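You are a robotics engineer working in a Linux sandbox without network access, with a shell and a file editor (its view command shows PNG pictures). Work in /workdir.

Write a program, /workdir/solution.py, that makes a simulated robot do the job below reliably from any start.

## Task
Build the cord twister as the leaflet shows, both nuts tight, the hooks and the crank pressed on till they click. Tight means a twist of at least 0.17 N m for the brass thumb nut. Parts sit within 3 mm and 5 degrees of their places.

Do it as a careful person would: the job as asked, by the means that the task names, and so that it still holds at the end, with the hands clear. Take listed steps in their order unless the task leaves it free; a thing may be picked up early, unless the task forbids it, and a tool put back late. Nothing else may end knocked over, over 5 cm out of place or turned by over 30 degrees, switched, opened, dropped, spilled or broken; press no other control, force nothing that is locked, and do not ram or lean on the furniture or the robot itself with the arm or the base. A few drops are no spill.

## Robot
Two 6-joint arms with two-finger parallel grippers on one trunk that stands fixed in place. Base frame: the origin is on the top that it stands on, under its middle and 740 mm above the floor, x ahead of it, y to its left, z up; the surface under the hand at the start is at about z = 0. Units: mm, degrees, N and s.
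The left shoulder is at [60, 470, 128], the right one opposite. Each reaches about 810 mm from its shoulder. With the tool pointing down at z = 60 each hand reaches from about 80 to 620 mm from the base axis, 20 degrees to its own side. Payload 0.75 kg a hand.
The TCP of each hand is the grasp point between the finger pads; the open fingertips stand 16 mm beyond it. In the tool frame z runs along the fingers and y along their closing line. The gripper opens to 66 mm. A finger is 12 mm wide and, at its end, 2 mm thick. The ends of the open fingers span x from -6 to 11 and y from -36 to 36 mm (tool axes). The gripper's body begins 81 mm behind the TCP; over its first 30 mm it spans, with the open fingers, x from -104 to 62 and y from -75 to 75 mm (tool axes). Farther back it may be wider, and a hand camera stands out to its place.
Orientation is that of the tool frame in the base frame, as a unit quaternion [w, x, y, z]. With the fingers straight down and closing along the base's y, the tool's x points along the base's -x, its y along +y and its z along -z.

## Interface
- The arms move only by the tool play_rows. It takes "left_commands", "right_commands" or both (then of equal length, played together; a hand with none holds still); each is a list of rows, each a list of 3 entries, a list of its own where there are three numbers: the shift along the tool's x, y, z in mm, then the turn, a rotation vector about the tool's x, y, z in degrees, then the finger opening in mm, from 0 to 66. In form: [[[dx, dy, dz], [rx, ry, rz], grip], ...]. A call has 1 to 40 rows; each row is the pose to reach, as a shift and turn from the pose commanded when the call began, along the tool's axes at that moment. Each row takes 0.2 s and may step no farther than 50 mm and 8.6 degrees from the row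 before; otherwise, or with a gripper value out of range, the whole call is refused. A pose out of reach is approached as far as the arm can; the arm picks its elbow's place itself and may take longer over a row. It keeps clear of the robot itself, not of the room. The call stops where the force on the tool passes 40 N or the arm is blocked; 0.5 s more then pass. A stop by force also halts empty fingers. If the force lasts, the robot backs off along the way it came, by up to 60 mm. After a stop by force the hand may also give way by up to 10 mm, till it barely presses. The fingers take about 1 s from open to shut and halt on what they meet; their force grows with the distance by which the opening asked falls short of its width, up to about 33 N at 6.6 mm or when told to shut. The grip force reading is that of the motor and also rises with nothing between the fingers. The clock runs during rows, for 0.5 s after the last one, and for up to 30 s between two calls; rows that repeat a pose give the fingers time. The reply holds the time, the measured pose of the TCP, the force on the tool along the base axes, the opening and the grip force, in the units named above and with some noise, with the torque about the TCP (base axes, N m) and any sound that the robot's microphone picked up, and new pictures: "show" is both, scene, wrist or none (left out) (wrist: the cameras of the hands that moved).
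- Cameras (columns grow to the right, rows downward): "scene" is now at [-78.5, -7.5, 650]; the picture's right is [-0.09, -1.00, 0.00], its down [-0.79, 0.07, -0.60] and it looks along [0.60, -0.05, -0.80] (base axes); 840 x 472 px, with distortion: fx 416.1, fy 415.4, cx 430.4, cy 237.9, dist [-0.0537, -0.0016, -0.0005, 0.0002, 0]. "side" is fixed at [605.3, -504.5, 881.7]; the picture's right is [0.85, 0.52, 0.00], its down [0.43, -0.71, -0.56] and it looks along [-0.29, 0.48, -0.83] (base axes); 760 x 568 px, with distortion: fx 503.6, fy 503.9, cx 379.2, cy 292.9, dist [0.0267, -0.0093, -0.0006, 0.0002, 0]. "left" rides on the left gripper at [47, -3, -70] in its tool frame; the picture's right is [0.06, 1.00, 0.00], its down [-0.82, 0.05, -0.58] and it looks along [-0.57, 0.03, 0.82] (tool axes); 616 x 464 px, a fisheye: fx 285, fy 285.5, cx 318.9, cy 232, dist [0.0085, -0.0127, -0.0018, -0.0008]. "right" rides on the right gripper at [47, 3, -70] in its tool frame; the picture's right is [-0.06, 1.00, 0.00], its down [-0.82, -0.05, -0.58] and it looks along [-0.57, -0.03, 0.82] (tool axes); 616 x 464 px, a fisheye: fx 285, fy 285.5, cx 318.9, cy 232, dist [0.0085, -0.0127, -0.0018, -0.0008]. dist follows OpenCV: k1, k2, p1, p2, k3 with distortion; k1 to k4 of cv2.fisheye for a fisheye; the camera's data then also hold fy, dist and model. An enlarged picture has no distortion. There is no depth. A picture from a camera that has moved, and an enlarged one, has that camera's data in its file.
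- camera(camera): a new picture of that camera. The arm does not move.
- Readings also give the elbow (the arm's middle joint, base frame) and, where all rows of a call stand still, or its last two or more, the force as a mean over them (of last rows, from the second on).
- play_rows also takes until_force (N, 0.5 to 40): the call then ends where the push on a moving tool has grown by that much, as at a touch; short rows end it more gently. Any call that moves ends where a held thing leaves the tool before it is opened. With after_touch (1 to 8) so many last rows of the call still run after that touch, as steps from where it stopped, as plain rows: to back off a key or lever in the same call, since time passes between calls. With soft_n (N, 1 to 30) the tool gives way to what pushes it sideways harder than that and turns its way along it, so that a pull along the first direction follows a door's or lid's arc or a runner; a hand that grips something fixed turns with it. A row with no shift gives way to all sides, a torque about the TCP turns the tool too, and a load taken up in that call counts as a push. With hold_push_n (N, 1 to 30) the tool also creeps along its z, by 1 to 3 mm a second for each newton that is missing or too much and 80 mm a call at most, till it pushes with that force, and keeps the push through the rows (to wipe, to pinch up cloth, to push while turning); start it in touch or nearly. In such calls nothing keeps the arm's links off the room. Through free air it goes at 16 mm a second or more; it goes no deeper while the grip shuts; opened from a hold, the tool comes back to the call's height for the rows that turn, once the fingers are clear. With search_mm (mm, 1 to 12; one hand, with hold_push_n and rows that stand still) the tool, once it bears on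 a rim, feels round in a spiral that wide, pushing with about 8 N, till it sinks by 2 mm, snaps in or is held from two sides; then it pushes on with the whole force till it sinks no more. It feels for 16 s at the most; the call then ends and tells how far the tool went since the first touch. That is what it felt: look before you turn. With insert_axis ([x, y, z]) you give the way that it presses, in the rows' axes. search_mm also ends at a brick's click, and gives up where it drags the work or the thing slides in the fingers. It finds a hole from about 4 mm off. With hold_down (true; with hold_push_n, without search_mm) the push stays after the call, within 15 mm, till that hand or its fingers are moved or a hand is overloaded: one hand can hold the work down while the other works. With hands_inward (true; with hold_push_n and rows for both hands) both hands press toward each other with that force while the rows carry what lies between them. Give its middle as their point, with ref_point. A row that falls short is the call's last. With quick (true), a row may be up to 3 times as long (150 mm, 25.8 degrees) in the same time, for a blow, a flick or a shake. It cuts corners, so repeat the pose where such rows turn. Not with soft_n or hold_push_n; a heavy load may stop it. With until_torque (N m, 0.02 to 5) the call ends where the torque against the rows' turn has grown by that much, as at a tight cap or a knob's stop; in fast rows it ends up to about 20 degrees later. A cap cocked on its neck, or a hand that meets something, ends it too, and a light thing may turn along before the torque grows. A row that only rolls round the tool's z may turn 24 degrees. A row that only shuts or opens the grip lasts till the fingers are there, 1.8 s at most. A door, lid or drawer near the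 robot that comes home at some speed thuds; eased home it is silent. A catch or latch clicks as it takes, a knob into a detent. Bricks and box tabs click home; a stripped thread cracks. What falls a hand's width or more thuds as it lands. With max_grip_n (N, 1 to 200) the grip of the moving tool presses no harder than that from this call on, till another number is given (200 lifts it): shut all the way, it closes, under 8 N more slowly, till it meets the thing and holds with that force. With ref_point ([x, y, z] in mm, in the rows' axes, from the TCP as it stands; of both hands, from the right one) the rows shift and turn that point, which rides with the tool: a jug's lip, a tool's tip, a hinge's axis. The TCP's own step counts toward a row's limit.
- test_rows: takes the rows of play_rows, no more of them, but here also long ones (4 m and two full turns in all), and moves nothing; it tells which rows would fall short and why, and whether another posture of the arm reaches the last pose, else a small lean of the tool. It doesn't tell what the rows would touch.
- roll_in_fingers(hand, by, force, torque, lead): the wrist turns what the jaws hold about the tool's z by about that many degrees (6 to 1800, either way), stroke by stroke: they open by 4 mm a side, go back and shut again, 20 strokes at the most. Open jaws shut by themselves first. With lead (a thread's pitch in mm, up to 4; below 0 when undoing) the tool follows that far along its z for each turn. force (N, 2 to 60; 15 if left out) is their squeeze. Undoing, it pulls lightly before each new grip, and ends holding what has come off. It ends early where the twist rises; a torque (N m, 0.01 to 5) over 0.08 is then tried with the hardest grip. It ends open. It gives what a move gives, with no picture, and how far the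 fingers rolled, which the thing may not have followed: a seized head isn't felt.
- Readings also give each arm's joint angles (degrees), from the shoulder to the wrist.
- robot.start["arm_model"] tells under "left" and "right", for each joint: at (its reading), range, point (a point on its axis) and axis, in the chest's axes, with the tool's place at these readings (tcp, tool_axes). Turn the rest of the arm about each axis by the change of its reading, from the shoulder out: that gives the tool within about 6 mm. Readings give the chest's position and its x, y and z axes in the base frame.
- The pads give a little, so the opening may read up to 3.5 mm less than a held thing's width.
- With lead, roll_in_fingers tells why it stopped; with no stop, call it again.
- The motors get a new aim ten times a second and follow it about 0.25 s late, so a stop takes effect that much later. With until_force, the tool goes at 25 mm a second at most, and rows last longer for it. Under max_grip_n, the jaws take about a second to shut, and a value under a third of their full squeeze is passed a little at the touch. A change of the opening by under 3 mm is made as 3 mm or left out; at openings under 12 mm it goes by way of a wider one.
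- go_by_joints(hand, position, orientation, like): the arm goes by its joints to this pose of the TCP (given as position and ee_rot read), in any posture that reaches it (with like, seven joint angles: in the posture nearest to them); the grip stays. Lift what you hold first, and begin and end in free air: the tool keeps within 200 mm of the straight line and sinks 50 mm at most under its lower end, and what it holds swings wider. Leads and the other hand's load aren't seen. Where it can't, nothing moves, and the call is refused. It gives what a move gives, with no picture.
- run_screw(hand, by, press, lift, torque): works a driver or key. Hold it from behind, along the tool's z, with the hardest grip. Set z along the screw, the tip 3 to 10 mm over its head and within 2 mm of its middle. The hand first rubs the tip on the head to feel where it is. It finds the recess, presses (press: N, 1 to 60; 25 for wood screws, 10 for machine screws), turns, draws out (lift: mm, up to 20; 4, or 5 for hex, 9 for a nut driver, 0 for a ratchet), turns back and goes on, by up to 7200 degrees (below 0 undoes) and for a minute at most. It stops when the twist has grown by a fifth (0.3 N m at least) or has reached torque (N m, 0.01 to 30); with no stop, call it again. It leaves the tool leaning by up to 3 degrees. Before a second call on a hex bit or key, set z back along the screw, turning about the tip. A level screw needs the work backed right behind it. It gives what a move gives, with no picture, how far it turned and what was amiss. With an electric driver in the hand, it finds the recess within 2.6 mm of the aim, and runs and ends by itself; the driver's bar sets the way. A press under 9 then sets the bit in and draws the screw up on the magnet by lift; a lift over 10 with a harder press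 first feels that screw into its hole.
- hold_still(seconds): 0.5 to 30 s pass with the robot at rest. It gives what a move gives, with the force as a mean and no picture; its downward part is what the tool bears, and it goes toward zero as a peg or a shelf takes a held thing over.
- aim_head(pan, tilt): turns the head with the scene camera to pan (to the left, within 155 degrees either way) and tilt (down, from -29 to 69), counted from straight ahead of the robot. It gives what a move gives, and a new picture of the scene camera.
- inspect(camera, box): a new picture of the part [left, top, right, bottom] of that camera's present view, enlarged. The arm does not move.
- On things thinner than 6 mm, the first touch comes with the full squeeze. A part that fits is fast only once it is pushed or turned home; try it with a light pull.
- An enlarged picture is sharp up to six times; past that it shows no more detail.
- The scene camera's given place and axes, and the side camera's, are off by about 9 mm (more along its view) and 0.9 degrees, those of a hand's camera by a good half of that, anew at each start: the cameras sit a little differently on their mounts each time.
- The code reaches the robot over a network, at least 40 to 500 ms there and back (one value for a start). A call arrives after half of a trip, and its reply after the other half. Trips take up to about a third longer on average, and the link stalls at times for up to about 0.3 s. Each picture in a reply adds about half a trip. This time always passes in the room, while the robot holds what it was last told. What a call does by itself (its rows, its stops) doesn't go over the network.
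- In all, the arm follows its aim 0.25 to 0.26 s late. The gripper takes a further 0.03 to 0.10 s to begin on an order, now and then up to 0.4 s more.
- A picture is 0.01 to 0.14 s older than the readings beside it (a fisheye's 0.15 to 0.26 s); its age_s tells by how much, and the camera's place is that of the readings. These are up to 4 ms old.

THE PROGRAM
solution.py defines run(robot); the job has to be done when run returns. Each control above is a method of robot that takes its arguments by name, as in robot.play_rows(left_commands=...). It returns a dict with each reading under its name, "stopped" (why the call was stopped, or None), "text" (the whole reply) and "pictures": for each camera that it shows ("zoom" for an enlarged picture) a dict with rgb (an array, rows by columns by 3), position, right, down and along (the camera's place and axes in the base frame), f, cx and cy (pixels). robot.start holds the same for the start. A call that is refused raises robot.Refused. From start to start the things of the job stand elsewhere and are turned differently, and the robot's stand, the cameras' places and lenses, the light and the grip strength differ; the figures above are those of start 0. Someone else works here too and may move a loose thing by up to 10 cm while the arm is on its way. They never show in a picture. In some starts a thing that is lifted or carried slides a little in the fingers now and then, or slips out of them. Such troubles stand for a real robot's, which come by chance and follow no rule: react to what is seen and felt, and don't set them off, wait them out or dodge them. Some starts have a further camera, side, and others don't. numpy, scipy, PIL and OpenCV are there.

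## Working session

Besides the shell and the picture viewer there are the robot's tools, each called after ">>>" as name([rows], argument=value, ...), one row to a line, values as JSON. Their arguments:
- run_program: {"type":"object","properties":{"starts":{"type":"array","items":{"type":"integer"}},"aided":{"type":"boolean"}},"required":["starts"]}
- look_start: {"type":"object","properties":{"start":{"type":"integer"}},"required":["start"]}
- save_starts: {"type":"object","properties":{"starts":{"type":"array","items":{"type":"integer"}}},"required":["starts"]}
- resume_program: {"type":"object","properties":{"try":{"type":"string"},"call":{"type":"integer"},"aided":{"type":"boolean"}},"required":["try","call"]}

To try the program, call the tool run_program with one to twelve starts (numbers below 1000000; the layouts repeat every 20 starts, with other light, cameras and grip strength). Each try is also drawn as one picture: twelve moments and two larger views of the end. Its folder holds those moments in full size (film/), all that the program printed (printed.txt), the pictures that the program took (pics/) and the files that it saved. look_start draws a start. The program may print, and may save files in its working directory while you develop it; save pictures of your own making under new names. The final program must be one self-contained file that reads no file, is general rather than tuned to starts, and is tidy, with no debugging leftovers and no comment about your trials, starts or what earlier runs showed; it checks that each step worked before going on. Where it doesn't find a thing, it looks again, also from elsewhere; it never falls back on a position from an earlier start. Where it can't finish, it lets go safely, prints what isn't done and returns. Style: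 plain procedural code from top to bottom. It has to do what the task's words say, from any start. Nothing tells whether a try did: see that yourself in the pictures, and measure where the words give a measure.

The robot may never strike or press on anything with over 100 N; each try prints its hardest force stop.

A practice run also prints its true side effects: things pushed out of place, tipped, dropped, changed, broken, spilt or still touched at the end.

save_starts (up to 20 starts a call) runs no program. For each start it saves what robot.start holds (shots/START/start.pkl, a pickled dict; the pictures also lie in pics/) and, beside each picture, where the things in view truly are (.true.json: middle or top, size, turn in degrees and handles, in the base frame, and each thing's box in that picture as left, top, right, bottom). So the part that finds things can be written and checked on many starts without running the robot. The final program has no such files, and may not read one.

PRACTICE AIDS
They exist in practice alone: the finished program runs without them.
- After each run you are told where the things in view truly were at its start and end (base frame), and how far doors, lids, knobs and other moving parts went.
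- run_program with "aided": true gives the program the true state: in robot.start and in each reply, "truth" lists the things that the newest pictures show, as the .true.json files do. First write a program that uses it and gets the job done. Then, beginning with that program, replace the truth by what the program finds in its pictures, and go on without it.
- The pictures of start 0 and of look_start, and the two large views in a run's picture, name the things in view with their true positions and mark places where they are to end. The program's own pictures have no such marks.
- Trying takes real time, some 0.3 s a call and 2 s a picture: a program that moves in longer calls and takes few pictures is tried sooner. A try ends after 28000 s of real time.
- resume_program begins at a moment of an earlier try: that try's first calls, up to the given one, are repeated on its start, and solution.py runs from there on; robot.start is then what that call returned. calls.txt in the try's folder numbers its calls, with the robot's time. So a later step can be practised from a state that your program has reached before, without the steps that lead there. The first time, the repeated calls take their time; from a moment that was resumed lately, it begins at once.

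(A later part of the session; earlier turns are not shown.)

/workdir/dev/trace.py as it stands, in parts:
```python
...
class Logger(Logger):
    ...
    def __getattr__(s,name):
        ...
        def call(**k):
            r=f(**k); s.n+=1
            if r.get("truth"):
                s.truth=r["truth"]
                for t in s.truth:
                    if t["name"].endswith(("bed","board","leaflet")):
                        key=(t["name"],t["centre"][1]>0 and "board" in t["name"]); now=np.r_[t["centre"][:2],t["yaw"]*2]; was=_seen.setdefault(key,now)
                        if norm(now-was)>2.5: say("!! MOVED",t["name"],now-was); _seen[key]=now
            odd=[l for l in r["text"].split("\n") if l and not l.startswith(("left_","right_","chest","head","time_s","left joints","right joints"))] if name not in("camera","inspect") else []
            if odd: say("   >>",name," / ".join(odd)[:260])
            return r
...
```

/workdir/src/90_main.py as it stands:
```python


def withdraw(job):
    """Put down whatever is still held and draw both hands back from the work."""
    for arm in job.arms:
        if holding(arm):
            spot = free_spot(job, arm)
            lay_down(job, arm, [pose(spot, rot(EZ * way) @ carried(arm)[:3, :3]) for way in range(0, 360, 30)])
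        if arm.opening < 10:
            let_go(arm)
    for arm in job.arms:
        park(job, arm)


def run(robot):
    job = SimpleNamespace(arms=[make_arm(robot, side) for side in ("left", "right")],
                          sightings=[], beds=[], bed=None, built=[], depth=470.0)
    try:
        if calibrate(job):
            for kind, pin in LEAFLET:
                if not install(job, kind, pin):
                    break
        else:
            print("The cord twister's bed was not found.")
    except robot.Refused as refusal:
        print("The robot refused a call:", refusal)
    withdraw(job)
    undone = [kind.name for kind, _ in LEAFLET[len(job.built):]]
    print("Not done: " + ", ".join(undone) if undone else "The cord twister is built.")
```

>>> run_program(starts=[1,2,4,5,6,7,8,9,10,11], aided=true)

```text
start 1: the program ran to its end; ended at 1307 s after 652 calls; force stops 0; side effects: none; picture: runs/032_start1/film.png
truly, at the start (base frame, mm): cord twister bed middle [376.0, 97.0, 26.0], turned -90.0 degrees; plain white gear middle [338.0, 393.0, 12.0], turned -58.0 degrees; plain white gear middle [413.0, 354.0, 12.0], turned -169.0 degrees; orange hook gear middle [476.0, 486.0, 23.0], turned 94.0 degrees; orange hook gear middle [412.0, 473.0, 23.0], turned 140.0 degrees; orange hook gear middle [345.0, 474.0, 23.0], turned 41.0 degrees; large black gear middle [303.0, 313.0, 23.0], turned 165.0 degrees; cover plate middle [365.0, -285.0, 17.0], turned 0.0 degrees; brass thumb nut middle [377.0, -207.0, 13.0], turned -23.0 degrees; brass thumb nut middle [331.0, -128.0, 13.0], turned -98.0 degrees; red hook middle [432.0, -89.0, 8.0], turned -50.0 degrees; red hook middle [371.0, -141.0, 14.0], turned 88.0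 degrees; red hook middle [366.0, -83.0, 8.0], turned 92.0 degrees; black crank middle [287.0, -85.0, 11.0], turned -29.0 degrees; parts board middle [365.0, -215.0, 10.0], turned -90.0 degrees; parts board middle [365.0, 375.0, 7.0], turned -90.0 degrees
truly, at the end (base frame, mm): cord twister bed middle [376.0, 97.0, 26.0], turned -90.0 degrees; plain white gear middle [376.0, 142.0, 24.0], turned -73.0 degrees; plain white gear middle [376.0, 81.0, 24.0], turned 105.0 degrees; orange hook gear middle [376.0, 111.0, 35.0], turned 31.0 degrees; orange hook gear middle [402.0, 157.0, 35.0], turned 149.0 degrees; orange hook gear middle [349.0, 157.0, 35.0], turned 1.0 degrees; large black gear middle [376.0, 43.0, 35.0], turned 130.0 degrees; cover plate middle [377.0, 94.0, 34.0], turned -90.0 degrees; brass thumb nut middle [285.0, -400.0, 7.0], turned -34.0 degrees; brass thumb nut middle [331.0, -128.0, 13.0], turned -98.0 degrees; red hook middle [432.0, -89.0, 8.0], turned -51.0 degrees; red hook middle [371.0, -141.0, 14.0], turned 88.0 degrees; red hook middle [366.0, -83.0, 8.0], turned 92.0 degrees; black crank middle [287.0, -85.0, 11.0], turned -29.0 degrees; parts board middle [365.0, 375.0, 7.0], turned -90.0 degrees; yellow t-shirt middle [362.0, 691.0, 32.0], its own corners (two of the hem, then the upper outer ends) [[441.0, 696.0, 1.0], [369.0, 687.0, 1.0], [312.0, 789.0, 1.0], [417.0, 614.0, 1.0]], the middle of its top edge [278.0, 714.0, 5.0], 20% lying open
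FAILED at 7 thumb nut

start 2: the program ran to its end; ended at 1773 s after 884 calls; force stops 0; side effects: none; picture: runs/032_start2/film.png
truly, at the start (base frame, mm): cord twister bed middle [275.0, 29.0, 26.0], turned -105.0 degrees; plain white gear middle [433.0, 313.0, 12.0], turned -53.0 degrees; plain white gear middle [266.0, 234.0, 12.0], turned 75.0 degrees; orange hook gear middle [316.0, 326.0, 23.0], turned -140.0 degrees; orange hook gear middle [411.0, 207.0, 23.0], turned -170.0 degrees; orange hook gear middle [375.0, 343.0, 23.0], turned -101.0 degrees; large black gear middle [255.0, 398.0, 23.0], turned 27.0 degrees; cover plate middle [301.0, -343.0, 17.0], turned -2.0 degrees; brass thumb nut middle [297.0, -266.0, 13.0], turned -108.0 degrees; brass thumb nut middle [354.0, -149.0, 11.0], turned -175.0 degrees; red hook middle [459.0, -203.0, 8.0], turned -168.0 degrees; red hook middle [420.0, -272.0, 14.0], turned 7.0 degrees; red hook middle [284.0, -178.0, 14.0], turned 45.0 degrees; black crank middle [179.0, -199.0, 16.0], turned 147.0 degrees; parts board middle [315.0, 325.0, 7.0], turned -90.0 degrees; leaflet middle [579.0, 15.0, 133.0], turned -91.0 degrees
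truly, at the end (base frame, mm): cord twister bed middle [269.0, 30.0, 26.0], turned -104.0 degrees; plain white gear middle [280.0, 74.0, 24.0], turned 91.0 degrees; orange hook gear middle [273.0, 44.0, 35.0], turned 167.0 degrees; orange hook gear middle [310.0, 82.0, 35.0], turned -103.0 degrees; orange hook gear middle [259.0, 95.0, 35.0], turned -137.0 degrees; large black gear middle [256.0, -22.0, 35.0], turned -23.0 degrees; cover plate middle [270.0, 27.0, 34.0], turned -104.0 degrees; brass thumb nut middle [241.0, -80.0, 44.0], turned -95.0 degrees; brass thumb nut middle [295.0, 133.0, 44.0], turned -143.0 degrees; red hook middle [459.0, -203.0, 8.0], turned -168.0 degrees; red hook middle [310.0, 82.0, 60.0], turned -163.0 degrees; red hook middle [259.0, 95.0, 60.0], turned 76.0 degrees; black crank middle [178.0, -199.0, 16.0], turned 147.0 degrees; yellow t-shirt middle [312.0, 641.0, 32.0], its own corners (two of the hem, then the upper outer ends) [[391.0, 645.0, 1.0], [319.0, 637.0, 1.0], [263.0, 739.0, 1.0], [367.0, 564.0, 1.0]], the middle of its top edge [228.0, 664.0, 5.0], 20% lying open; parts board middle [316.0, 325.0, 7.0], turned -90.0 degrees; parts board middle [302.0, -273.0, 10.0], turned -92.0 degrees
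FAILED at 11 hook

start 4: the program ran to its end; ended at 2324 s after 1205 calls; force stops 0; side effects: none; picture: runs/032_start4/film.png
truly, at the start (base frame, mm): cord twister bed middle [316.0, 38.0, 26.0], turned 172.0 degrees; plain white gear middle [382.0, 186.0, 12.0], turned -95.0 degrees; plain white gear middle [332.0, 211.0, 12.0], turned -7.0 degrees; orange hook gear middle [345.0, 403.0, 21.0], turned -89.0 degrees; orange hook gear middle [434.0, 187.0, 23.0], turned -164.0 degrees; orange hook gear middle [519.0, 410.0, 17.0], turned 89.0 degrees; large black gear middle [333.0, 287.0, 23.0], turned -31.0 degrees; cover plate middle [365.0, -385.0, 17.0], turned 0.0 degrees; brass thumb nut middle [460.0, -290.0, 13.0], turned -90.0 degrees; brass thumb nut middle [463.0, -181.0, 7.0], turned -155.0 degrees; red hook middle [316.0, -307.0, 14.0], turned 76.0 degrees; red hook middle [417.0, -313.0, 14.0], turned 93.0 degrees; red hook middle [373.0, -288.0, 14.0], turned -61.0 degrees; black crank middle [176.0, -225.0, 8.0], turned -157.0 degrees; parts board middle [365.0, 275.0, 7.0], turned -90.0 degrees; leaflet middle [627.0, 78.0, 133.0], turned -91.0 degrees
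truly, at the end (base frame, mm): cord twister bed middle [315.0, 46.0, 26.0], turned 173.0 degrees; plain white gear middle [299.0, 48.0, 24.0], turned -82.0 degrees; plain white gear middle [359.0, 41.0, 24.0], turned -21.0 degrees; orange hook gear middle [372.0, 13.0, 35.0], turned 114.0 degrees; orange hook gear middle [377.0, 66.0, 35.0], turned 114.0 degrees; orange hook gear middle [329.0, 45.0, 35.0], turned 84.0 degrees; large black gear middle [261.0, 53.0, 35.0], turned -68.0 degrees; cover plate middle [311.0, 48.0, 34.0], turned 173.0 degrees; brass thumb nut middle [420.0, 34.0, 44.0], turned -59.0 degrees; brass thumb nut middle [201.0, 59.0, 44.0], turned -134.0 degrees; red hook middle [377.0, 66.0, 60.0], turned 151.0 degrees; red hook middle [372.0, 13.0, 60.0], turned -59.0 degrees; red hook middle [329.0, 45.0, 60.0], turned 116.0 degrees; black crank middle [252.0, 63.0, 60.0], turned 133.0 degrees; yellow t-shirt middle [362.0, 591.0, 32.0], its own corners (two of the hem, then the upper outer ends) [[441.0, 595.0, 1.0], [369.0, 587.0, 1.0], [313.0, 689.0, 1.0], [417.0, 514.0, 1.0]], the middle of its top edge [278.0, 614.0, 5.0], 20% lying open; parts board middle [365.0, -315.0, 10.0], turned -90.0 degrees

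start 5: the program ran to its end; ended at 2146 s after 1068 calls; force stops 0; side effects: none; picture: runs/032_start5/film.png
truly, at the start (base frame, mm): cord twister bed middle [328.0, -32.0, 26.0], turned 42.0 degrees; plain white gear middle [428.0, 287.0, 12.0], turned -32.0 degrees; plain white gear middle [354.0, 148.0, 10.0], turned -59.0 degrees; orange hook gear middle [468.0, 405.0, 21.0], turned -124.0 degrees; orange hook gear middle [420.0, 192.0, 23.0], turned 116.0 degrees; orange hook gear middle [311.0, 272.0, 23.0], turned -89.0 degrees; large black gear middle [380.0, 387.0, 23.0], turned -75.0 degrees; cover plate middle [344.0, -400.0, 17.0], turned -5.0 degrees; brass thumb nut middle [518.0, -311.0, 7.0], turned -156.0 degrees; brass thumb nut middle [342.0, -291.0, 13.0], turned 170.0 degrees; red hook middle [386.0, -301.0, 14.0], turned 114.0 degrees; red hook middle [310.0, -218.0, 14.0], turned 6.0 degrees; red hook middle [435.0, -317.0, 14.0], turned 101.0 degrees; black crank middle [242.0, -305.0, 14.0], turned -4.0 degrees; parts board middle [365.0, 275.0, 7.0], turned -90.0 degrees; parts board middle [350.0, -330.0, 10.0], turned -95.0 degrees
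truly, at the end (base frame, mm): cord twister bed middle [327.0, -32.0, 26.0], turned 44.0 degrees; plain white gear middle [295.0, -64.0, 24.0], turned -61.0 degrees; plain white gear middle [338.0, -21.0, 24.0], turned -62.0 degrees; orange hook gear middle [265.0, -56.0, 35.0], turned -48.0 degrees; orange hook gear middle [302.0, -93.0, 35.0], turned 104.0 degrees; orange hook gear middle [317.0, -43.0, 35.0], turned -160.0 degrees; large black gear middle [366.0, 5.0, 35.0], turned -115.0 degrees; cover plate middle [330.0, -31.0, 34.0], turned 44.0 degrees; brass thumb nut middle [409.0, 47.0, 44.0], turned -141.0 degrees; brass thumb nut middle [251.0, -106.0, 44.0], turned -170.0 degrees; red hook middle [302.0, -94.0, 60.0], turned -117.0 degrees; red hook middle [317.0, -43.0, 60.0], turned -22.0 degrees; red hook middle [265.0, -56.0, 60.0], turned 24.0 degrees; black crank middle [357.0, -7.0, 60.0], turned -126.0 degrees; yellow t-shirt middle [362.0, 591.0, 32.0], its own corners (two of the hem, then the upper outer ends) [[441.0, 595.0, 1.0], [369.0, 587.0, 1.0], [313.0, 689.0, 1.0], [417.0, 514.0, 1.0]], the middle of its top edge [278.0, 614.0, 5.0], 20% lying open; parts board middle [354.0, -330.0, 10.0], turned -95.0 degrees

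start 6: the program ran to its end; ended at 2112 s after 1080 calls; force stops 0; side effects: none; picture: runs/032_start6/film.png
truly, at the start (base frame, mm): cord twister bed middle [313.0, 45.0, 26.0], turned -158.0 degrees; plain white gear middle [418.0, 310.0, 12.0], turned 147.0 degrees; plain white gear middle [383.0, 230.0, 12.0], turned -144.0 degrees; orange hook gear middle [304.0, 304.0, 23.0], turned 132.0 degrees; orange hook gear middle [443.0, 230.0, 23.0], turned -92.0 degrees; orange hook gear middle [465.0, 378.0, 23.0], turned 37.0 degrees; large black gear middle [301.0, 410.0, 23.0], turned -63.0 degrees; cover plate middle [352.0, -342.0, 17.0], turned 0.0 degrees; brass thumb nut middle [323.0, -272.0, 13.0], turned 171.0 degrees; brass thumb nut middle [503.0, -221.0, 9.0], turned -95.0 degrees; red hook middle [445.0, -150.0, 8.0], turned 15.0 degrees; red hook middle [433.0, -196.0, 14.0], turned -30.0 degrees; red hook middle [514.0, -291.0, 8.0], turned -46.0 degrees; black crank middle [225.0, -221.0, 16.0], turned -135.0 degrees; parts board middle [360.0, 308.0, 7.0], turned -92.0 degrees; parts board middle [352.0, -272.0, 10.0], turned -90.0 degrees
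truly, at the end (base frame, mm): cord twister bed middle [309.0, 51.0, 26.0], turned -158.0 degrees; plain white gear middle [295.0, 45.0, 24.0], turned 97.0 degrees; plain white gear middle [351.0, 69.0, 24.0], turned -143.0 degrees; orange hook gear middle [323.0, 57.0, 35.0], turned 172.0 degrees; orange hook gear middle [355.0, 99.0, 35.0], turned -97.0 degrees; orange hook gear middle [375.0, 50.0, 35.0], turned -10.0 degrees; large black gear middle [260.0, 31.0, 35.0], turned -117.0 degrees; cover plate middle [306.0, 51.0, 34.0], turned -158.0 degrees; brass thumb nut middle [408.0, 92.0, 44.0], turned 31.0 degrees; brass thumb nut middle [204.0, 8.0, 44.0], turned 59.0 degrees; red hook middle [323.0, 57.0, 60.0], turned 94.0 degrees; red hook middle [355.0, 99.0, 60.0], turned 170.0 degrees; red hook middle [375.0, 50.0, 60.0], turned -48.0 degrees; black crank middle [271.0, 22.0, 60.0], turned -41.0 degrees; yellow t-shirt middle [362.0, 641.0, 32.0], its own corners (two of the hem, then the upper outer ends) [[441.0, 646.0, 1.0], [369.0, 637.0, 1.0], [312.0, 739.0, 1.0], [417.0, 564.0, 1.0]], the middle of its top edge [278.0, 664.0, 5.0], 20% lying open; parts board middle [360.0, 308.0, 7.0], turned -92.0 degrees

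start 7: the program ran to its end; ended at 1937 s after 1048 calls; force stops 0; side effects: none; picture: runs/032_start7/film.png
truly, at the start (base frame, mm): cord twister bed middle [290.0, -37.0, 26.0], turned -18.0 degrees; plain white gear middle [400.0, 275.0, 12.0], turned -90.0 degrees; plain white gear middle [265.0, 148.0, 10.0], turned -110.0 degrees; orange hook gear middle [250.0, 386.0, 23.0], turned 152.0 degrees; orange hook gear middle [438.0, 412.0, 20.0], turned 22.0 degrees; orange hook gear middle [257.0, 255.0, 23.0], turned 55.0 degrees; large black gear middle [365.0, 151.0, 22.0], turned -21.0 degrees; cover plate middle [315.0, -385.0, 17.0], turned 0.0 degrees; brass thumb nut middle [410.0, -213.0, 13.0], turned 114.0 degrees; brass thumb nut middle [273.0, -200.0, 13.0], turned -45.0 degrees; red hook middle [339.0, -298.0, 14.0], turned 143.0 degrees; red hook middle [251.0, -248.0, 14.0], turned -172.0 degrees; red hook middle [353.0, -220.0, 14.0], turned 134.0 degrees; black crank middle [214.0, -309.0, 14.0], turned -112.0 degrees; parts board middle [315.0, 275.0, 7.0], turned -90.0 degrees; parts board middle [315.0, -315.0, 10.0], turned -90.0 degrees
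truly, at the end (base frame, mm): cord twister bed middle [289.0, -40.0, 26.0], turned -18.0 degrees; plain white gear middle [246.0, -27.0, 24.0], turned -68.0 degrees; plain white gear middle [304.0, -46.0, 24.0], turned -109.0 degrees; orange hook gear middle [275.0, -36.0, 35.0], turned 142.0 degrees; orange hook gear middle [223.0, -47.0, 35.0], turned 12.0 degrees; orange hook gear middle [240.0, 4.0, 35.0], turned 42.0 degrees; large black gear middle [340.0, -57.0, 35.0], turned 12.0 degrees; cover plate middle [293.0, -41.0, 34.0], turned -18.0 degrees; brass thumb nut middle [397.0, -76.0, 44.0], turned 89.0 degrees; brass thumb nut middle [188.0, -8.0, 44.0], turned -45.0 degrees; red hook middle [240.0, 4.0, 60.0], turned 33.0 degrees; red hook middle [275.0, -36.0, 60.0], turned 51.0 degrees; red hook middle [223.0, -46.0, 60.0], turned 31.0 degrees; black crank middle [329.0, -66.0, 60.0], turned -139.0 degrees; yellow t-shirt middle [312.0, 591.0, 32.0], its own corners (two of the hem, then the upper outer ends) [[391.0, 595.0, 1.0], [319.0, 587.0, 1.0], [263.0, 689.0, 1.0], [367.0, 514.0, 1.0]], the middle of its top edge [228.0, 614.0, 5.0], 20% lying open; parts board middle [314.0, -315.0, 10.0], turned -90.0 degrees

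start 8: the program ran to its end; ended at 1890 s after 978 calls; force stops 0; side effects: none; picture: runs/032_start8/film.png
truly, at the start (base frame, mm): cord twister bed middle [264.0, -11.0, 26.0], turned -17.0 degrees; plain white gear middle [418.0, 402.0, 10.0], turned 0.0 degrees; plain white gear middle [382.0, 172.0, 12.0], turned 17.0 degrees; orange hook gear middle [400.0, 350.0, 23.0], turned -90.0 degrees; orange hook gear middle [271.0, 284.0, 23.0], turned 19.0 degrees; orange hook gear middle [378.0, 282.0, 23.0], turned -30.0 degrees; large black gear middle [283.0, 349.0, 23.0], turned 18.0 degrees; cover plate middle [315.0, -385.0, 17.0], turned 0.0 degrees; brass thumb nut middle [430.0, -248.0, 13.0], turned -23.0 degrees; brass thumb nut middle [274.0, -201.0, 13.0], turned 30.0 degrees; red hook middle [300.0, -314.0, 14.0], turned -166.0 degrees; red hook middle [332.0, -194.0, 14.0], turned -31.0 degrees; red hook middle [312.0, -276.0, 14.0], turned 74.0 degrees; black crank middle [54.0, -189.0, 8.0], turned -162.0 degrees; parts board middle [315.0, 275.0, 7.0], turned -90.0 degrees; parts board middle [315.0, -315.0, 10.0], turned -90.0 degrees
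truly, at the end (base frame, mm): cord twister bed middle [263.0, -10.0, 26.0], turned -20.0 degrees; plain white gear middle [278.0, -16.0, 24.0], turned -155.0 degrees; plain white gear middle [221.0, 5.0, 24.0], turned 55.0 degrees; orange hook gear middle [197.0, -14.0, 35.0], turned 161.0 degrees; orange hook gear middle [249.0, -5.0, 35.0], turned 10.0 degrees; orange hook gear middle [216.0, 35.0, 35.0], turned -80.0 degrees; large black gear middle [313.0, -28.0, 35.0], turned -20.0 degrees; cover plate middle [268.0, -11.0, 34.0], turned -20.0 degrees; brass thumb nut middle [163.0, 26.0, 44.0], turned -45.0 degrees; brass thumb nut middle [370.0, -49.0, 44.0], turned 12.0 degrees; red hook middle [216.0, 35.0, 60.0], turned -100.0 degrees; red hook middle [197.0, -14.0, 60.0], turned -139.0 degrees; red hook middle [249.0, -5.0, 60.0], turned -156.0 degrees; black crank middle [323.0, -39.0, 60.0], turned -49.0 degrees; yellow t-shirt middle [312.0, 591.0, 32.0], its own corners (two of the hem, then the upper outer ends) [[391.0, 595.0, 1.0], [319.0, 587.0, 1.0], [263.0, 689.0, 1.0], [367.0, 514.0, 1.0]], the middle of its top edge [228.0, 614.0, 5.0], 20% lying open; parts board middle [315.0, -315.0, 10.0], turned -90.0 degrees

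start 9: the program ran to its end; ended at 2336 s after 1212 calls; force stops 0; side effects: none; picture: runs/032_start9/film.png
truly, at the start (base frame, mm): cord twister bed middle [258.0, -31.0, 26.0], turned 30.0 degrees; plain white gear middle [252.0, 286.0, 12.0], turned 5.0 degrees; plain white gear middle [332.0, 189.0, 12.0], turned 39.0 degrees; orange hook gear middle [258.0, 218.0, 23.0], turned 86.0 degrees; orange hook gear middle [346.0, 273.0, 23.0], turned -164.0 degrees; orange hook gear middle [421.0, 252.0, 23.0], turned 98.0 degrees; large black gear middle [278.0, 355.0, 23.0], turned 23.0 degrees; cover plate middle [315.0, -385.0, 17.0], turned 0.0 degrees; brass thumb nut middle [436.0, -295.0, 13.0], turned -63.0 degrees; brass thumb nut middle [391.0, -277.0, 13.0], turned 29.0 degrees; red hook middle [276.0, -226.0, 14.0], turned -19.0 degrees; red hook middle [268.0, -450.0, 8.0], turned -87.0 degrees; red hook middle [365.0, -181.0, 8.0], turned 171.0 degrees; black crank middle [40.0, -223.0, 8.0], turned -100.0 degrees; parts board middle [307.0, 271.0, 7.0], turned -95.0 degrees; leaflet middle [570.0, -20.0, 133.0], turned -90.0 degrees
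truly, at the end (base frame, mm): cord twister bed middle [256.0, -27.0, 26.0], turned 33.0 degrees; plain white gear middle [218.0, -51.0, 24.0], turned -42.0 degrees; plain white gear middle [269.0, -18.0, 24.0], turned -5.0 degrees; orange hook gear middle [243.0, -35.0, 35.0], turned -31.0 degrees; orange hook gear middle [219.0, -81.0, 35.0], turned 152.0 degrees; orange hook gear middle [191.0, -37.0, 35.0], turned 121.0 degrees; large black gear middle [301.0, 2.0, 35.0], turned -15.0 degrees; cover plate middle [260.0, -23.0, 34.0], turned 33.0 degrees; brass thumb nut middle [167.0, -84.0, 44.0], turned -139.0 degrees; brass thumb nut middle [352.0, 35.0, 44.0], turned 125.0 degrees; red hook middle [220.0, -81.0, 60.0], turned -4.0 degrees; red hook middle [244.0, -35.0, 60.0], turned -68.0 degrees; red hook middle [191.0, -37.0, 60.0], turned -72.0 degrees; black crank middle [292.0, -9.0, 60.0], turned -128.0 degrees; yellow t-shirt middle [312.0, 591.0, 32.0], its own corners (two of the hem, then the upper outer ends) [[391.0, 595.0, 1.0], [319.0, 587.0, 1.0], [263.0, 689.0, 1.0], [367.0, 514.0, 1.0]], the middle of its top edge [228.0, 614.0, 5.0], 20% lying open; parts board middle [315.0, -315.0, 10.0], turned -90.0 degrees

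start 10: the program ran to its end; ended at 1998 s after 1028 calls; force stops 0; side effects: none; picture: runs/032_start10/film.png
truly, at the start (base frame, mm): cord twister bed middle [280.0, -13.0, 26.0], turned -36.0 degrees; plain white gear middle [392.0, 403.0, 10.0], turned -167.0 degrees; plain white gear middle [342.0, 227.0, 12.0], turned -179.0 degrees; orange hook gear middle [409.0, 330.0, 23.0], turned 25.0 degrees; orange hook gear middle [287.0, 220.0, 23.0], turned 27.0 degrees; orange hook gear middle [418.0, 213.0, 23.0], turned 12.0 degrees; large black gear middle [267.0, 339.0, 23.0], turned 87.0 degrees; cover plate middle [315.0, -385.0, 17.0], turned 0.0 degrees; brass thumb nut middle [431.0, -182.0, 7.0], turned -156.0 degrees; brass thumb nut middle [263.0, -241.0, 13.0], turned -155.0 degrees; red hook middle [270.0, -280.0, 14.0], turned 139.0 degrees; red hook middle [443.0, -251.0, 14.0], turned 37.0 degrees; red hook middle [375.0, -244.0, 14.0], turned 78.0 degrees; black crank middle [231.0, -297.0, 14.0], turned 157.0 degrees; leaflet middle [570.0, -20.0, 133.0], turned -90.0 degrees; parts board middle [315.0, 275.0, 7.0], turned -90.0 degrees
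truly, at the end (base frame, mm): cord twister bed middle [279.0, -14.0, 26.0], turned -39.0 degrees; plain white gear middle [292.0, -24.0, 24.0], turned 132.0 degrees; plain white gear middle [245.0, 15.0, 24.0], turned -174.0 degrees; orange hook gear middle [216.0, 4.0, 35.0], turned -69.0 degrees; orange hook gear middle [268.0, -4.0, 35.0], turned 18.0 degrees; orange hook gear middle [250.0, 45.0, 35.0], turned -9.0 degrees; large black gear middle [321.0, -48.0, 35.0], turned 54.0 degrees; cover plate middle [282.0, -15.0, 34.0], turned -39.0 degrees; brass thumb nut middle [367.0, -86.0, 44.0], turned 64.0 degrees; brass thumb nut middle [197.0, 54.0, 44.0], turned -133.0 degrees; red hook middle [267.0, -313.0, 14.0], turned 136.0 degrees; red hook middle [250.0, 45.0, 60.0], turned -132.0 degrees; red hook middle [372.0, -279.0, 14.0], turned 91.0 degrees; black crank middle [226.0, -328.0, 14.0], turned 154.0 degrees; yellow t-shirt middle [312.0, 591.0, 32.0], its own corners (two of the hem, then the upper outer ends) [[391.0, 595.0, 1.0], [319.0, 587.0, 1.0], [262.0, 689.0, 1.0], [367.0, 514.0, 1.0]], the middle of its top edge [228.0, 614.0, 5.0], 20% lying open; parts board middle [309.0, -350.0, 10.0], turned -93.0 degrees
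FAILED at 10 hook

start 11: the program ran to its end; ended at 2504 s after 1210 calls; force stops 0; side effects: none; picture: runs/032_start11/film.png
truly, at the start (base frame, mm): cord twister bed middle [319.0, 57.0, 26.0], turned 174.0 degrees; plain white gear middle [387.0, 244.0, 10.0], turned 52.0 degrees; plain white gear middle [325.0, 243.0, 10.0], turned -3.0 degrees; orange hook gear middle [342.0, 431.0, 23.0], turned -138.0 degrees; orange hook gear middle [305.0, 339.0, 23.0], turned -36.0 degrees; orange hook gear middle [444.0, 332.0, 23.0], turned 91.0 degrees; large black gear middle [480.0, 511.0, 21.0], turned 178.0 degrees; cover plate middle [365.0, -285.0, 17.0], turned 0.0 degrees; brass thumb nut middle [393.0, -98.0, 13.0], turned 14.0 degrees; brass thumb nut middle [356.0, -207.0, 13.0], turned 59.0 degrees; red hook middle [354.0, -166.0, 14.0], turned -125.0 degrees; red hook middle [344.0, -85.0, 8.0], turned -28.0 degrees; red hook middle [339.0, -133.0, 14.0], turned -56.0 degrees; black crank middle [199.0, -139.0, 8.0], turned 10.0 degrees; parts board middle [365.0, 375.0, 7.0], turned -90.0 degrees; parts board middle [365.0, -215.0, 10.0], turned -90.0 degrees
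truly, at the end (base frame, mm): cord twister bed middle [318.0, 62.0, 26.0], turned 175.0 degrees; plain white gear middle [303.0, 63.0, 24.0], turned 100.0 degrees; plain white gear middle [363.0, 58.0, 24.0], turned 8.0 degrees; orange hook gear middle [381.0, 83.0, 35.0], turned 114.0 degrees; orange hook gear middle [333.0, 60.0, 35.0], turned -35.0 degrees; orange hook gear middle [376.0, 30.0, 35.0], turned -2.0 degrees; large black gear middle [265.0, 66.0, 35.0], turned 33.0 degrees; cover plate middle [316.0, 63.0, 34.0], turned 175.0 degrees; brass thumb nut middle [205.0, 72.0, 44.0], turned 31.0 degrees; brass thumb nut middle [424.0, 53.0, 44.0], turned 66.0 degrees; red hook middle [381.0, 83.0, 60.0], turned -43.0 degrees; red hook middle [333.0, 60.0, 60.0], turned 126.0 degrees; red hook middle [376.0, 30.0, 60.0], turned -172.0 degrees; black crank middle [192.0, -136.0, 8.0], turned 4.0 degrees; parts board middle [365.0, 375.0, 7.0], turned -90.0 degrees; yellow t-shirt middle [362.0, 691.0, 32.0], its own corners (two of the hem, then the upper outer ends) [[441.0, 695.0, 1.0], [369.0, 687.0, 1.0], [313.0, 789.0, 1.0], [417.0, 614.0, 1.0]], the middle of its top edge [278.0, 714.0, 5.0], 20% lying open
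FAILED at 12 crank
```

```bash
cd /workdir
tail -32 runs/032_start1/trace.txt | cut -c1-170; echo; tail -12 runs/032_start2/trace.txt | cut -c1-170
```

```text
[534 904]  fit_part thumb nut s0.77 n204 [ 237.3 -402.3   -1.3] t0 h-17 | err [-9.7 -3.3 -1.3] true t0 y-47.0
[534 906]  plan_move none
[537 912]  plan_relay 0.3 right yaw196 pitch-0 q[ 22. -13. 149.  -2.  42.   8.]
[545 922]   reach_round s0.84 n281 moved [-0.3  0.4 -0.1] grip-in-hand [-0.6 -0.3 -5.8] F[-1.2 -1.9 -3.2]
[547 925]  pick True w22.8
[550 931]  lower True off -4.3
[556 940]  fit_part thumb nut s0.73 n200 [ 303.8 -406.6   -0.8] t0 h-17 | err [-9.3 -3.6 -0.8] true t0 y-47.0
[556 942]  plan_move none
[559 948]  plan_relay 0.2 right yaw195 pitch-0 q[ 16.  -2. 137.  -2.  43.   3.]
[568 960]   reach_round s0.84 n286 moved [-0.6  0.3 -0.3] grip-in-hand [ 0.2  0.1 -5.4] F[ 4.   0.7 -2. ]
[570 962]  pick True w22.8
[573 968]  lower True off -2.1
[579 976]  fit_part thumb nut s0.77 n203 [ 223.5 -406.5   -1.5] t0 h-2 | err [-9.5 -2.5 -1.5] true t0 y-32.0
[579 978]  plan_move none
[583 983]  plan_relay 0.3 right yaw203 pitch-0 q[ 23. -16. 152.  -2.  42.   2.]
[593 994]   reach_round s0.83 n276 moved [-0.4  0.6  0.2] grip-in-hand [-0.5 -0.1 -5.3] F[ 1.8  0.5 -2.7]
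[595 996]  pick True w22.7
[598 1001]  lower True off -3.8
[604 1009]  fit_part thumb nut s0.76 n207 [ 288.8 -401.4   -1.4] t0 h7 | err [-10.2  -3.4  -1.4] true t0 y-23.0
[604 1011]  plan_move none
[607 1016]  plan_relay 0.3 right yaw201 pitch-0 q[ 18.  -5. 140.  -2.  42.  -1.]
[616 1027]   reach_round s0.84 n282 moved [-0.2  0.7  0.1] grip-in-hand [-0.5  0.1 -5. ] F[-0.3 -1.4 -1.5]
[618 1029]  pick True w22.3
[621 1035]  lower True off -2.8
[627 1043]  fit_part thumb nut s0.79 n206 [ 205.  -407.4   -1.6] t0 h-30 | err [-9.  -2.4 -1.6] true t0 y-30.0
[627 1044]  plan_move none
[631 1050]  plan_relay 1.1 right yaw201 pitch-0 q[ 25. -20. 155.  -2.  43.   5.]
[640 1060]   reach_round s0.78 n262 moved [-0.5  0.3  0.1] grip-in-hand [-0.8 -0.1 -4.8] F[-0.9  0.7 -3.7]
[642 1062]  pick True w22.5
[645 1067]  lower True off -1.7
[651 1074]  fit_part thumb nut s0.75 n199 [ 275.5 -403.3   -0.9] t0 h-34 | err [-9.6 -3.3 -0.9] true t0 y-34.0
[651 1074] bring ==== thumb nut None

[858 2100]      >> play_rows heard: snap
[858 2100]  press 22 [263.3  92.   62.7] F[-2.   4.4 24.7] 
[864 2113]     >> lag left [62. 18. 90. -0. 71.  1.] [ 0.1  2.6  1.3  0.2 -1.   0.5]
[865 2115]  fit_part hook s0.82 n137 [261.   95.1  41.3] t1 h-19 | err [1.8 0.2 0.6] true t0 y76.0
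[865 2115] press_home ==== True
[865 2115] STATE s11.pkl at call 865
[879 2133]      >> lag right [35. 16. 97. -1. 53. -5.] [ 2.   1.1  0.5  1.5 -0.4 -0.8]
[880 2137]   fit_part hook s0.82 n116 [ 463.6 -224.7    7.8] t92 h101 | err [ 0.8 -2.7 -0.9] true t90 y-168.0
[880 2137]  find hook [ 463.6 -224.7    7.8] t92 h101
[880 2137]  plan_move none
[883 2143]  plan_relay none
[883 2143] bring ==== hook None
```

```bash
cd /workdir && sed -n '/STATE s10/,$p' runs/032_start10/trace.txt | cut -c1-170 | head -70; echo; sed -n '/STATE s12/,$p' runs/032_start11/trace.txt | cut -c1-170 | head -50
```

```text
[801 1782] STATE s10.pkl at call 801
[805 1787]      >> lag right [31. -9. 96.  4. 95. 32.] [ 0.6  1.   2.1  0.  -1.9  0. ]
[809 1794]   fit_part hook s0.87 n137 [ 358.3 -242.1   13.5] t93 h-11 | err [ 2.2 -1.9 -1.5] true t92 y78.0
[809 1794]  find hook [ 358.3 -242.1   13.5] t93 h-11
[809 1794]  plan_move none
[812 1800]      >> lag right [40. -9. 98.  4. 94. 41.] [ 0.2  1.   2.8  0.  -2.  -0.2]
[812 1801]  plan_relay 7.0 right yaw169 pitch-0 q[ 34.  16. 109.   4.  56.  47.]
[823 1817]   reach_round s0.79 n142 moved [-0.1  0.3  1. ] grip-in-hand [ 0.  -0.6 -1.5] F[ 0.7  1.8 -1. ]
[826 1828]  pick False w32.2
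[833 1838]   fit_part hook s0.86 n127 [ 356.8 -245.9   13.9] t89 h-8 | err [ 1.9 -2.6  0.4] true t90 y81.0
[833 1838]  find hook [ 356.8 -245.9   13.9] t89 h-8
[833 1838]  plan_move none
[836 1844]  plan_relay 11.9 right yaw172 pitch-10 q[ 30.  20. 103.  11.  65.  37.]
[845 1859]   reach_round s0.81 n138 moved [ 0.7  0.3 -0.7] grip-in-hand [-0.2 -1.1 -3.2] F[ 4.7  2.2 -2. ]
[846 1866]   !! MOVED parts board [-2. -5.  0.]
[848 1868]  pick False w32.5
[855 1879]   fit_part hook s0.90 n129 [ 356.2 -248.9   13.1] t90 h-7 | err [ 2.4 -2.2 -0.9] true t90 y83.0
[855 1879]  find hook [ 356.2 -248.9   13.1] t90 h-7
[855 1879]  plan_move none
[858 1885]  plan_relay 17.6 right yaw173 pitch10 q[ 38.  12. 117.  -6.  46.  53.]
[868 1899]   reach_round s0.81 n135 moved [-0.1 -0.   0.5] grip-in-hand [-0.9 -0.  -2.8] F[ 2.   2.1 -3.7]
[869 1906]   !! MOVED parts board [-1. -4. -2.]
[871 1909]  pick False w32.5
[878 1920]   fit_part hook s0.88 n126 [ 355.3 -253.7   12.9] t91 h-6 | err [ 2.5 -2.6 -1.4] true t90 y84.0
[878 1920]  find hook [ 355.3 -253.7   12.9] t91 h-6
[878 1920]  plan_move none
[881 1926]  plan_relay 22.9 right yaw174 pitch-10 q[ 30.  20. 104.  11.  65.  34.]
[892 1943]   reach_round s0.79 n138 moved [-0.3  0.   0.3] grip-in-hand [-0.2 -0.3 -3.4] F[ 0.7  0.9 -3.1]
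[893 1950]   !! MOVED parts board [-2. -4.  0.]
[895 1952]  pick False w32.5
[902 1963]   fit_part hook s0.88 n128 [ 354.  -258.6   13.5] t89 h-4 | err [ 2.2 -3.  -0.1] true t90 y85.0
[902 1963]  find hook [ 354.  -258.6   13.5] t89 h-4
[902 1963]  plan_move 40.2 right yaw-4 pitch38 q[  24.   35.   86.   22.   94. -155.]
[905 1970]  plan_relay 28.3 right yaw176 pitch10 q[ 37.  10. 119.  -5.  45.  49.]
[914 1984]   reach_round s0.79 n130 moved [ 0.1  0.2 -0.2] grip-in-hand [-0.5 -0.9 -2.3] F[ 1.9  1.3 -2.1]
[915 1992]   !! MOVED parts board [-1. -4.  0.]
[917 1994]  pick False w32.8
[924 2005]   fit_part hook s0.88 n125 [ 353.8 -262.9   12.7] t90 h-2 | err [ 2.1 -2.7 -1.4] true t90 y86.0
[924 2005]  find hook [ 353.8 -262.9   12.7] t90 h-2
[924 2005]  plan_move none
[927 2011]  plan_relay 33.4 right yaw178 pitch-10 q[ 29.  19. 105.  10.  65.  30.]
[937 2026]   reach_round s0.79 n138 moved [-0.2  0.4  0.4] grip-in-hand [-0.6 -0.4 -4.1] F[ 1.3  1.6 -1.3]
[938 2033]   !! MOVED parts board [-1. -3. -2.]
[940 2035]  pick False w32.8
[947 2046]   fit_part hook s0.89 n127 [ 353.2 -267.1   12.7] t91 h-2 | err [ 2.5 -2.8 -1.6] true t90 y88.0
[947 2046]  find hook [ 353.2 -267.1   12.7] t91 h-2
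[947 2046]  plan_move none
[950 2052]  plan_relay 37.8 right yaw178 pitch20 q[ 39.   7. 127. -20.  35.  62.]
[958 2065]   reach_round s0.77 n126 moved [-0.4  0.4  0.8] grip-in-hand [ 0.1 -0.6 -2. ] F[ 1.8  1.3 -2.1]
[959 2072]   !! MOVED parts board [ 0. -4.  0.]
[961 2075]  pick False w32.8
[968 2084]   fit_part hook s0.87 n124 [ 352.7 -271.4   13.6] t88 h-1 | err [ 2.  -2.6  0.1] true t90 y88.0
[968 2084]  find hook [ 352.7 -271.4   13.6] t88 h-1
[968 2084]  plan_move 44.0 right yaw-1 pitch38 q[  23.   34.   87.   19.   95. -159.]
[978 2101]   reach_round s0.84 n160 moved [ 0.7  0.3 -0.2] grip-in-hand [-0.2  1.2 -2. ] F[ 0.6  1.3 -3.6]
[979 2108]   !! MOVED parts board [ 0. -4. -2.]
[981 2111]  pick False w32.5
[989 2126]   fit_part hook s0.89 n126 [ 352.9 -275.2   13. ] t90 h1 | err [ 2.2 -3.  -1. ] true t90 y90.0
[989 2126]  find hook [ 352.9 -275.2   13. ] t90 h1
[989 2126]  plan_move none
[992 2132]  plan_relay 46.2 right yaw181 pitch-0 q[ 31.  13. 114.   4.  54.  32.]
[1002 2147]   reach_round s0.79 n138 moved [0.  0.2 0.6] grip-in-hand [-1.2 -0.6 -4.5] F[-1.9  0.  -4.1]
[1003 2154]   !! MOVED parts board [ 0. -4.  0.]
[1005 2157]  pick False w32.8
[1012 2167]   fit_part hook s0.87 n125 [ 353.9 -279.7   13.5] t88 h1 | err [ 2.2 -3.2  0.1] true t90 y90.0
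[1012 2167]  find hook [ 353.9 -279.7   13.5] t88 h1
[1012 2167]  plan_move 56.9 right yaw1 pitch38 q[  23.   34.   87.   18.   95. -161.]
[1023 2185]   reach_round s0.85 n162 moved [ 0.8  0.5 -0.4] grip-in-hand [-0.4  0.7 -3.1] F[ 5.7  2.9 -2. ]
[1024 2192]   !! MOVED parts board [ 1. -3.  0.]
[1026 2194]  pick False w32.8

[959 2107] STATE s12.pkl at call 959
[965 2116]      >> play_rows the right upper arm leant on something, up to 23 N / stops so far: 1 / stopped in row 9 (right hand): the arm was blocked (upper arm on somet
[965 2116]      >> cut short right [ 65. -21. 105.  -2.  98.  66.] [-15.3  -0.3   1.7   0.3  -1.2 -13.3]
[966 2117]      >> play_rows the right upper arm leant on something, up to 15 N / stops so far: 1
[967 2118]      >> hold_still stops so far: 1
[969 2122]      >> play_rows stops so far: 1
[970 2123]      >> hold_still stops so far: 1
[972 2127]   fit_part crank s0.75 n100 [ 186.8 -118.8    8.5] t87 h-79 | err [5.3 3.2 0.4] true t89 y10.0
[972 2127]  find crank [ 186.8 -118.8    8.5] t87 h-79
[972 2127]  plan_move 10.1 right yaw-79 pitch38 q[  48.    7.  137.   68.   33. -115.]
[973 2130]       >> play_rows stops so far: 1
[974 2132]       >> play_rows stops so far: 1
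[975 2134]       >> play_rows stops so far: 1
[976 2135]       >> hold_still stops so far: 1
[979 2140]       >> play_rows stops so far: 1
[980 2142]       >> play_rows stops so far: 1
[981 2144]       >> play_rows stops so far: 1
[982 2146]        >> play_rows stops so far: 1
[983 2147]        >> play_rows stops so far: 1
[984 2148]        >> play_rows stops so far: 1
[984 2148]    lower False off 5.7
[984 2148]   reach_round s0.89 n109 moved [-0.5  0.4 -0.2] grip-in-hand [ 6.4  2.3 -0.3] F[ 3.7  3.  -1.2]
[985 2153]      >> play_rows stops so far: 1
[986 2154]      >> play_rows stops so far: 1
[987 2155]      >> play_rows stops so far: 1
[987 2155]  pick False w30.0
[988 2158]      >> play_rows stops so far: 1
[989 2160]      >> play_rows stops so far: 1
[990 2161]      >> play_rows stops so far: 1
[991 2162]      >> hold_still stops so far: 1
[993 2165]      >> play_rows stops so far: 1
[994 2166]      >> hold_still stops so far: 1
[996 2170]   fit_part crank s0.74 n99 [ 189.1 -114.9   10.2] t89 h-86 | err [5.3 3.  1.1] true t89 y3.0
[996 2170]  find crank [ 189.1 -114.9   10.2] t89 h-86
[996 2170]  plan_move 16.6 right yaw-86 pitch38 q[  50.    5.  140.   74.   28. -114.]
[997 2173]       >> play_rows stops so far: 1
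[998 2175]       >> play_rows stops so far: 1
[999 2177]       >> play_rows stops so far: 1
[1000 2177]       >> hold_still stops so far: 1
[1003 2183]       >> play_rows stops so far: 1
[1004 2185]       >> play_rows stops so far: 1
[1005 2187]       >> play_rows stops so far: 1
[1006 2189]        >> play_rows stops so far: 1
[1007 2190]        >> play_rows stops so far: 1
[1008 2190]        >> play_rows stops so far: 1
[1008 2190]    lower False off 5.6
[1008 2190]   reach_round s0.91 n112 moved [-0.4  0.6 -0.1] grip-in-hand [ 6.   3.6 -0.2] F[2.3 0.1 1.1]
[1009 2196]   !! MOVED parts board [-1.  2.  2.]
[1009 2196]      >> play_rows stops so far: 1
[1010 2197]      >> play_rows stops so far: 1
```

```bash
cd /workdir && sed -i 's/"left joints","right joints"))\]/"left joints","right joints","stops so far"))]/' dev/trace.py; sed -n '/STATE s12/,$p' runs/032_start11/trace.txt | grep -v "stops so far: 1$" | cut -c1-150 | sed -n '14,70p'; grep -h "leant\|blocked\|left the tool\|thud\|heard" runs/032_start*/trace.txt | grep -v "heard: snap" | cut -c1-220 | head -30
```

```text
[1008 2190]   reach_round s0.91 n112 moved [-0.4  0.6 -0.1] grip-in-hand [ 6.   3.6 -0.2] F[2.3 0.1 1.1]
[1009 2196]   !! MOVED parts board [-1.  2.  2.]
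[1011 2198]  pick False w29.7
[1020 2216]   fit_part crank s0.81 n109 [ 189.9 -112.9   10.1] t99 h-87 | err [5.8 3.8 0.8] true t89 y3.0
[1020 2216]  find crank [ 189.9 -112.9   10.1] t99 h-87
[1020 2216]  plan_move 23.8 right yaw-87 pitch45 q[  48.    7.  143.   94.   33. -134.]
[1032 2236]    lower False off 5.5
[1032 2236]   reach_round s0.68 n77 moved [ 0.1 -0.1 -0.9] grip-in-hand [ 6.8  1.4 -1.7] F[4.9 4.6 0.2]
[1035 2245]  pick False w29.7
[1044 2262]   fit_part crank s0.80 n106 [ 188.1 -113.5   11.8] t100 h-87 | err [5.1 3.4 1.5] true t89 y3.0
[1044 2262]  find crank [ 188.1 -113.5   11.8] t100 h-87
[1044 2262]  plan_move 31.2 right yaw-87 pitch45 q[  48.    7.  143.   94.   33. -135.]
[1055 2281]    lower False off 6.1
[1055 2281]   reach_round s0.72 n84 moved [ 0.   0.6 -1.3] grip-in-hand [ 6.2  1.3 -0.2] F[ 4.6  4.3 -2.9]
[1056 2286]   !! MOVED parts board [-3.  2.  0.]
[1058 2289]  pick False w29.7
[1067 2306]   fit_part crank s0.83 n111 [ 186.5 -113.2   10.1] t99 h-87 | err [5.4 4.5 0.9] true t89 y3.0
[1067 2306]  find crank [ 186.5 -113.2   10.1] t99 h-87
[1067 2306]  plan_move 37.2 right yaw-87 pitch45 q[  48.    6.  143.   94.   32. -135.]
[1077 2322]    lower False off 5.1
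[1077 2322]   reach_round s0.67 n78 moved [ 0.  -0.3 -0.9] grip-in-hand [ 5.9  1.7 -1.4] F[ 3.   3.1 -1.6]
[1080 2332]  pick False w29.7
[1089 2348]   fit_part crank s0.82 n109 [ 185.6 -113.     9.7] t102 h-86 | err [5.6 3.8 0.9] true t89 y4.0
[1089 2348]  find crank [ 185.6 -113.     9.7] t102 h-86
[1089 2348]  plan_move none
[1092 2355]  plan_relay 28.6 right yaw-86 pitch-0 q[ 66.  14. 114.  -3.  54. -30.]
[1105 2373]   reach_round s0.68 n79 moved [ 0.4 -0.8 -1.4] grip-in-hand [ 1.2  0.7 -1.1] F[ 2.2  5.  -0.8]
[1108 2381]  pick False w29.7
[1116 2393]   fit_part crank s0.75 n100 [ 184.6 -113.8    8.9] t89 h-86 | err [5.9 3.1 0.4] true t89 y3.0
[1116 2393]  find crank [ 184.6 -113.8    8.9] t89 h-86
[1116 2393]  plan_move 45.3 right yaw-86 pitch38 q[  51.    5.  140.   75.   27. -114.]
[1131 2416]    lower False off 5.6
[1131 2416]   reach_round s0.87 n103 moved [-0.5  0.7 -0.2] grip-in-hand [ 6.4  2.6 -0.6] F[3.5 1.9 3.4]
[1134 2424]  pick False w29.7
[1143 2439]   fit_part crank s0.82 n110 [ 185.5 -113.     9.6] t101 h-86 | err [5.5 3.7 0.8] true t89 y3.0
[1143 2439]  find crank [ 185.5 -113.     9.6] t101 h-86
[1143 2439]  plan_move 53.8 right yaw-86 pitch45 q[  48.    6.  143.   94.   33. -134.]
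[1154 2454]    lower False off 3.7
[1154 2454]   reach_round s0.61 n72 moved [ 0.3 -2.   0. ] grip-in-hand [ 6.   2.4 -3.4] F[4.2 3.6 1.4]
[1157 2463]  pick False w29.7
[1166 2478]   fit_part crank s0.86 n114 [ 185.3 -112.4    9.2] t101 h-86 | err [5.3 4.3 0.3] true t89 y3.0
[1166 2478]  find crank [ 185.3 -112.4    9.2] t101 h-86
[1166 2478]  plan_move 61.0 right yaw-86 pitch45 q[  48.    6.  143.   94.   33. -134.]
[1169 2485]  plan_relay 42.0 right yaw-86 pitch10 q[ 63.   9. 122.   5.  43. -38.]
[1180 2499]     !! MOVED parts board [-1.  3.  0.]
[1181 2500]    lower False off 2.8
[1181 2500]   reach_round s0.60 n74 moved [ 0.3 -1.5 -1.2] grip-in-hand [ 2.2  1.4 -0.1] F[-0.1 -0.6  1.8]
[1184 2508]  pick False w29.7
[1192 2521]   fit_part crank s0.85 n114 [ 184.6 -112.6    9.2] t99 h-87 | err [5.5 4.1 0.2] true t89 y3.0
[1192 2521]  find crank [ 184.6 -112.6    9.2] t99 h-87
[1192 2521]  plan_move 66.1 right yaw-87 pitch45 q[  49.    6.  144.   95.   32. -135.]
[1195 2527]  plan_relay 46.8 right yaw-87 pitch-10 q[ 68.  19. 107.  -8.  65. -23.]
[1205 2541]    lower False off 3.2
[1205 2541]   reach_round s0.74 n70 moved [-0.2 -0.7 -0.9] grip-in-hand [0.7 0.8 0.9] F[0.5 1.5 2.1]
[1206 2546]   !! MOVED parts board [-3.  0.  0.]
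[1208 2549]  pick False w29.7
[1208 2549] bring ==== crank None
[47 68]    >> play_rows the right upper arm leant on something, up to 8 N
[965 2116]      >> play_rows the right upper arm leant on something, up to 23 N / stops so far: 1 / stopped in row 9 (right hand): the arm was blocked (upper arm on something outside); the commanded pose is now the measu
[966 2117]      >> play_rows the right upper arm leant on something, up to 15 N / stops so far: 1
```

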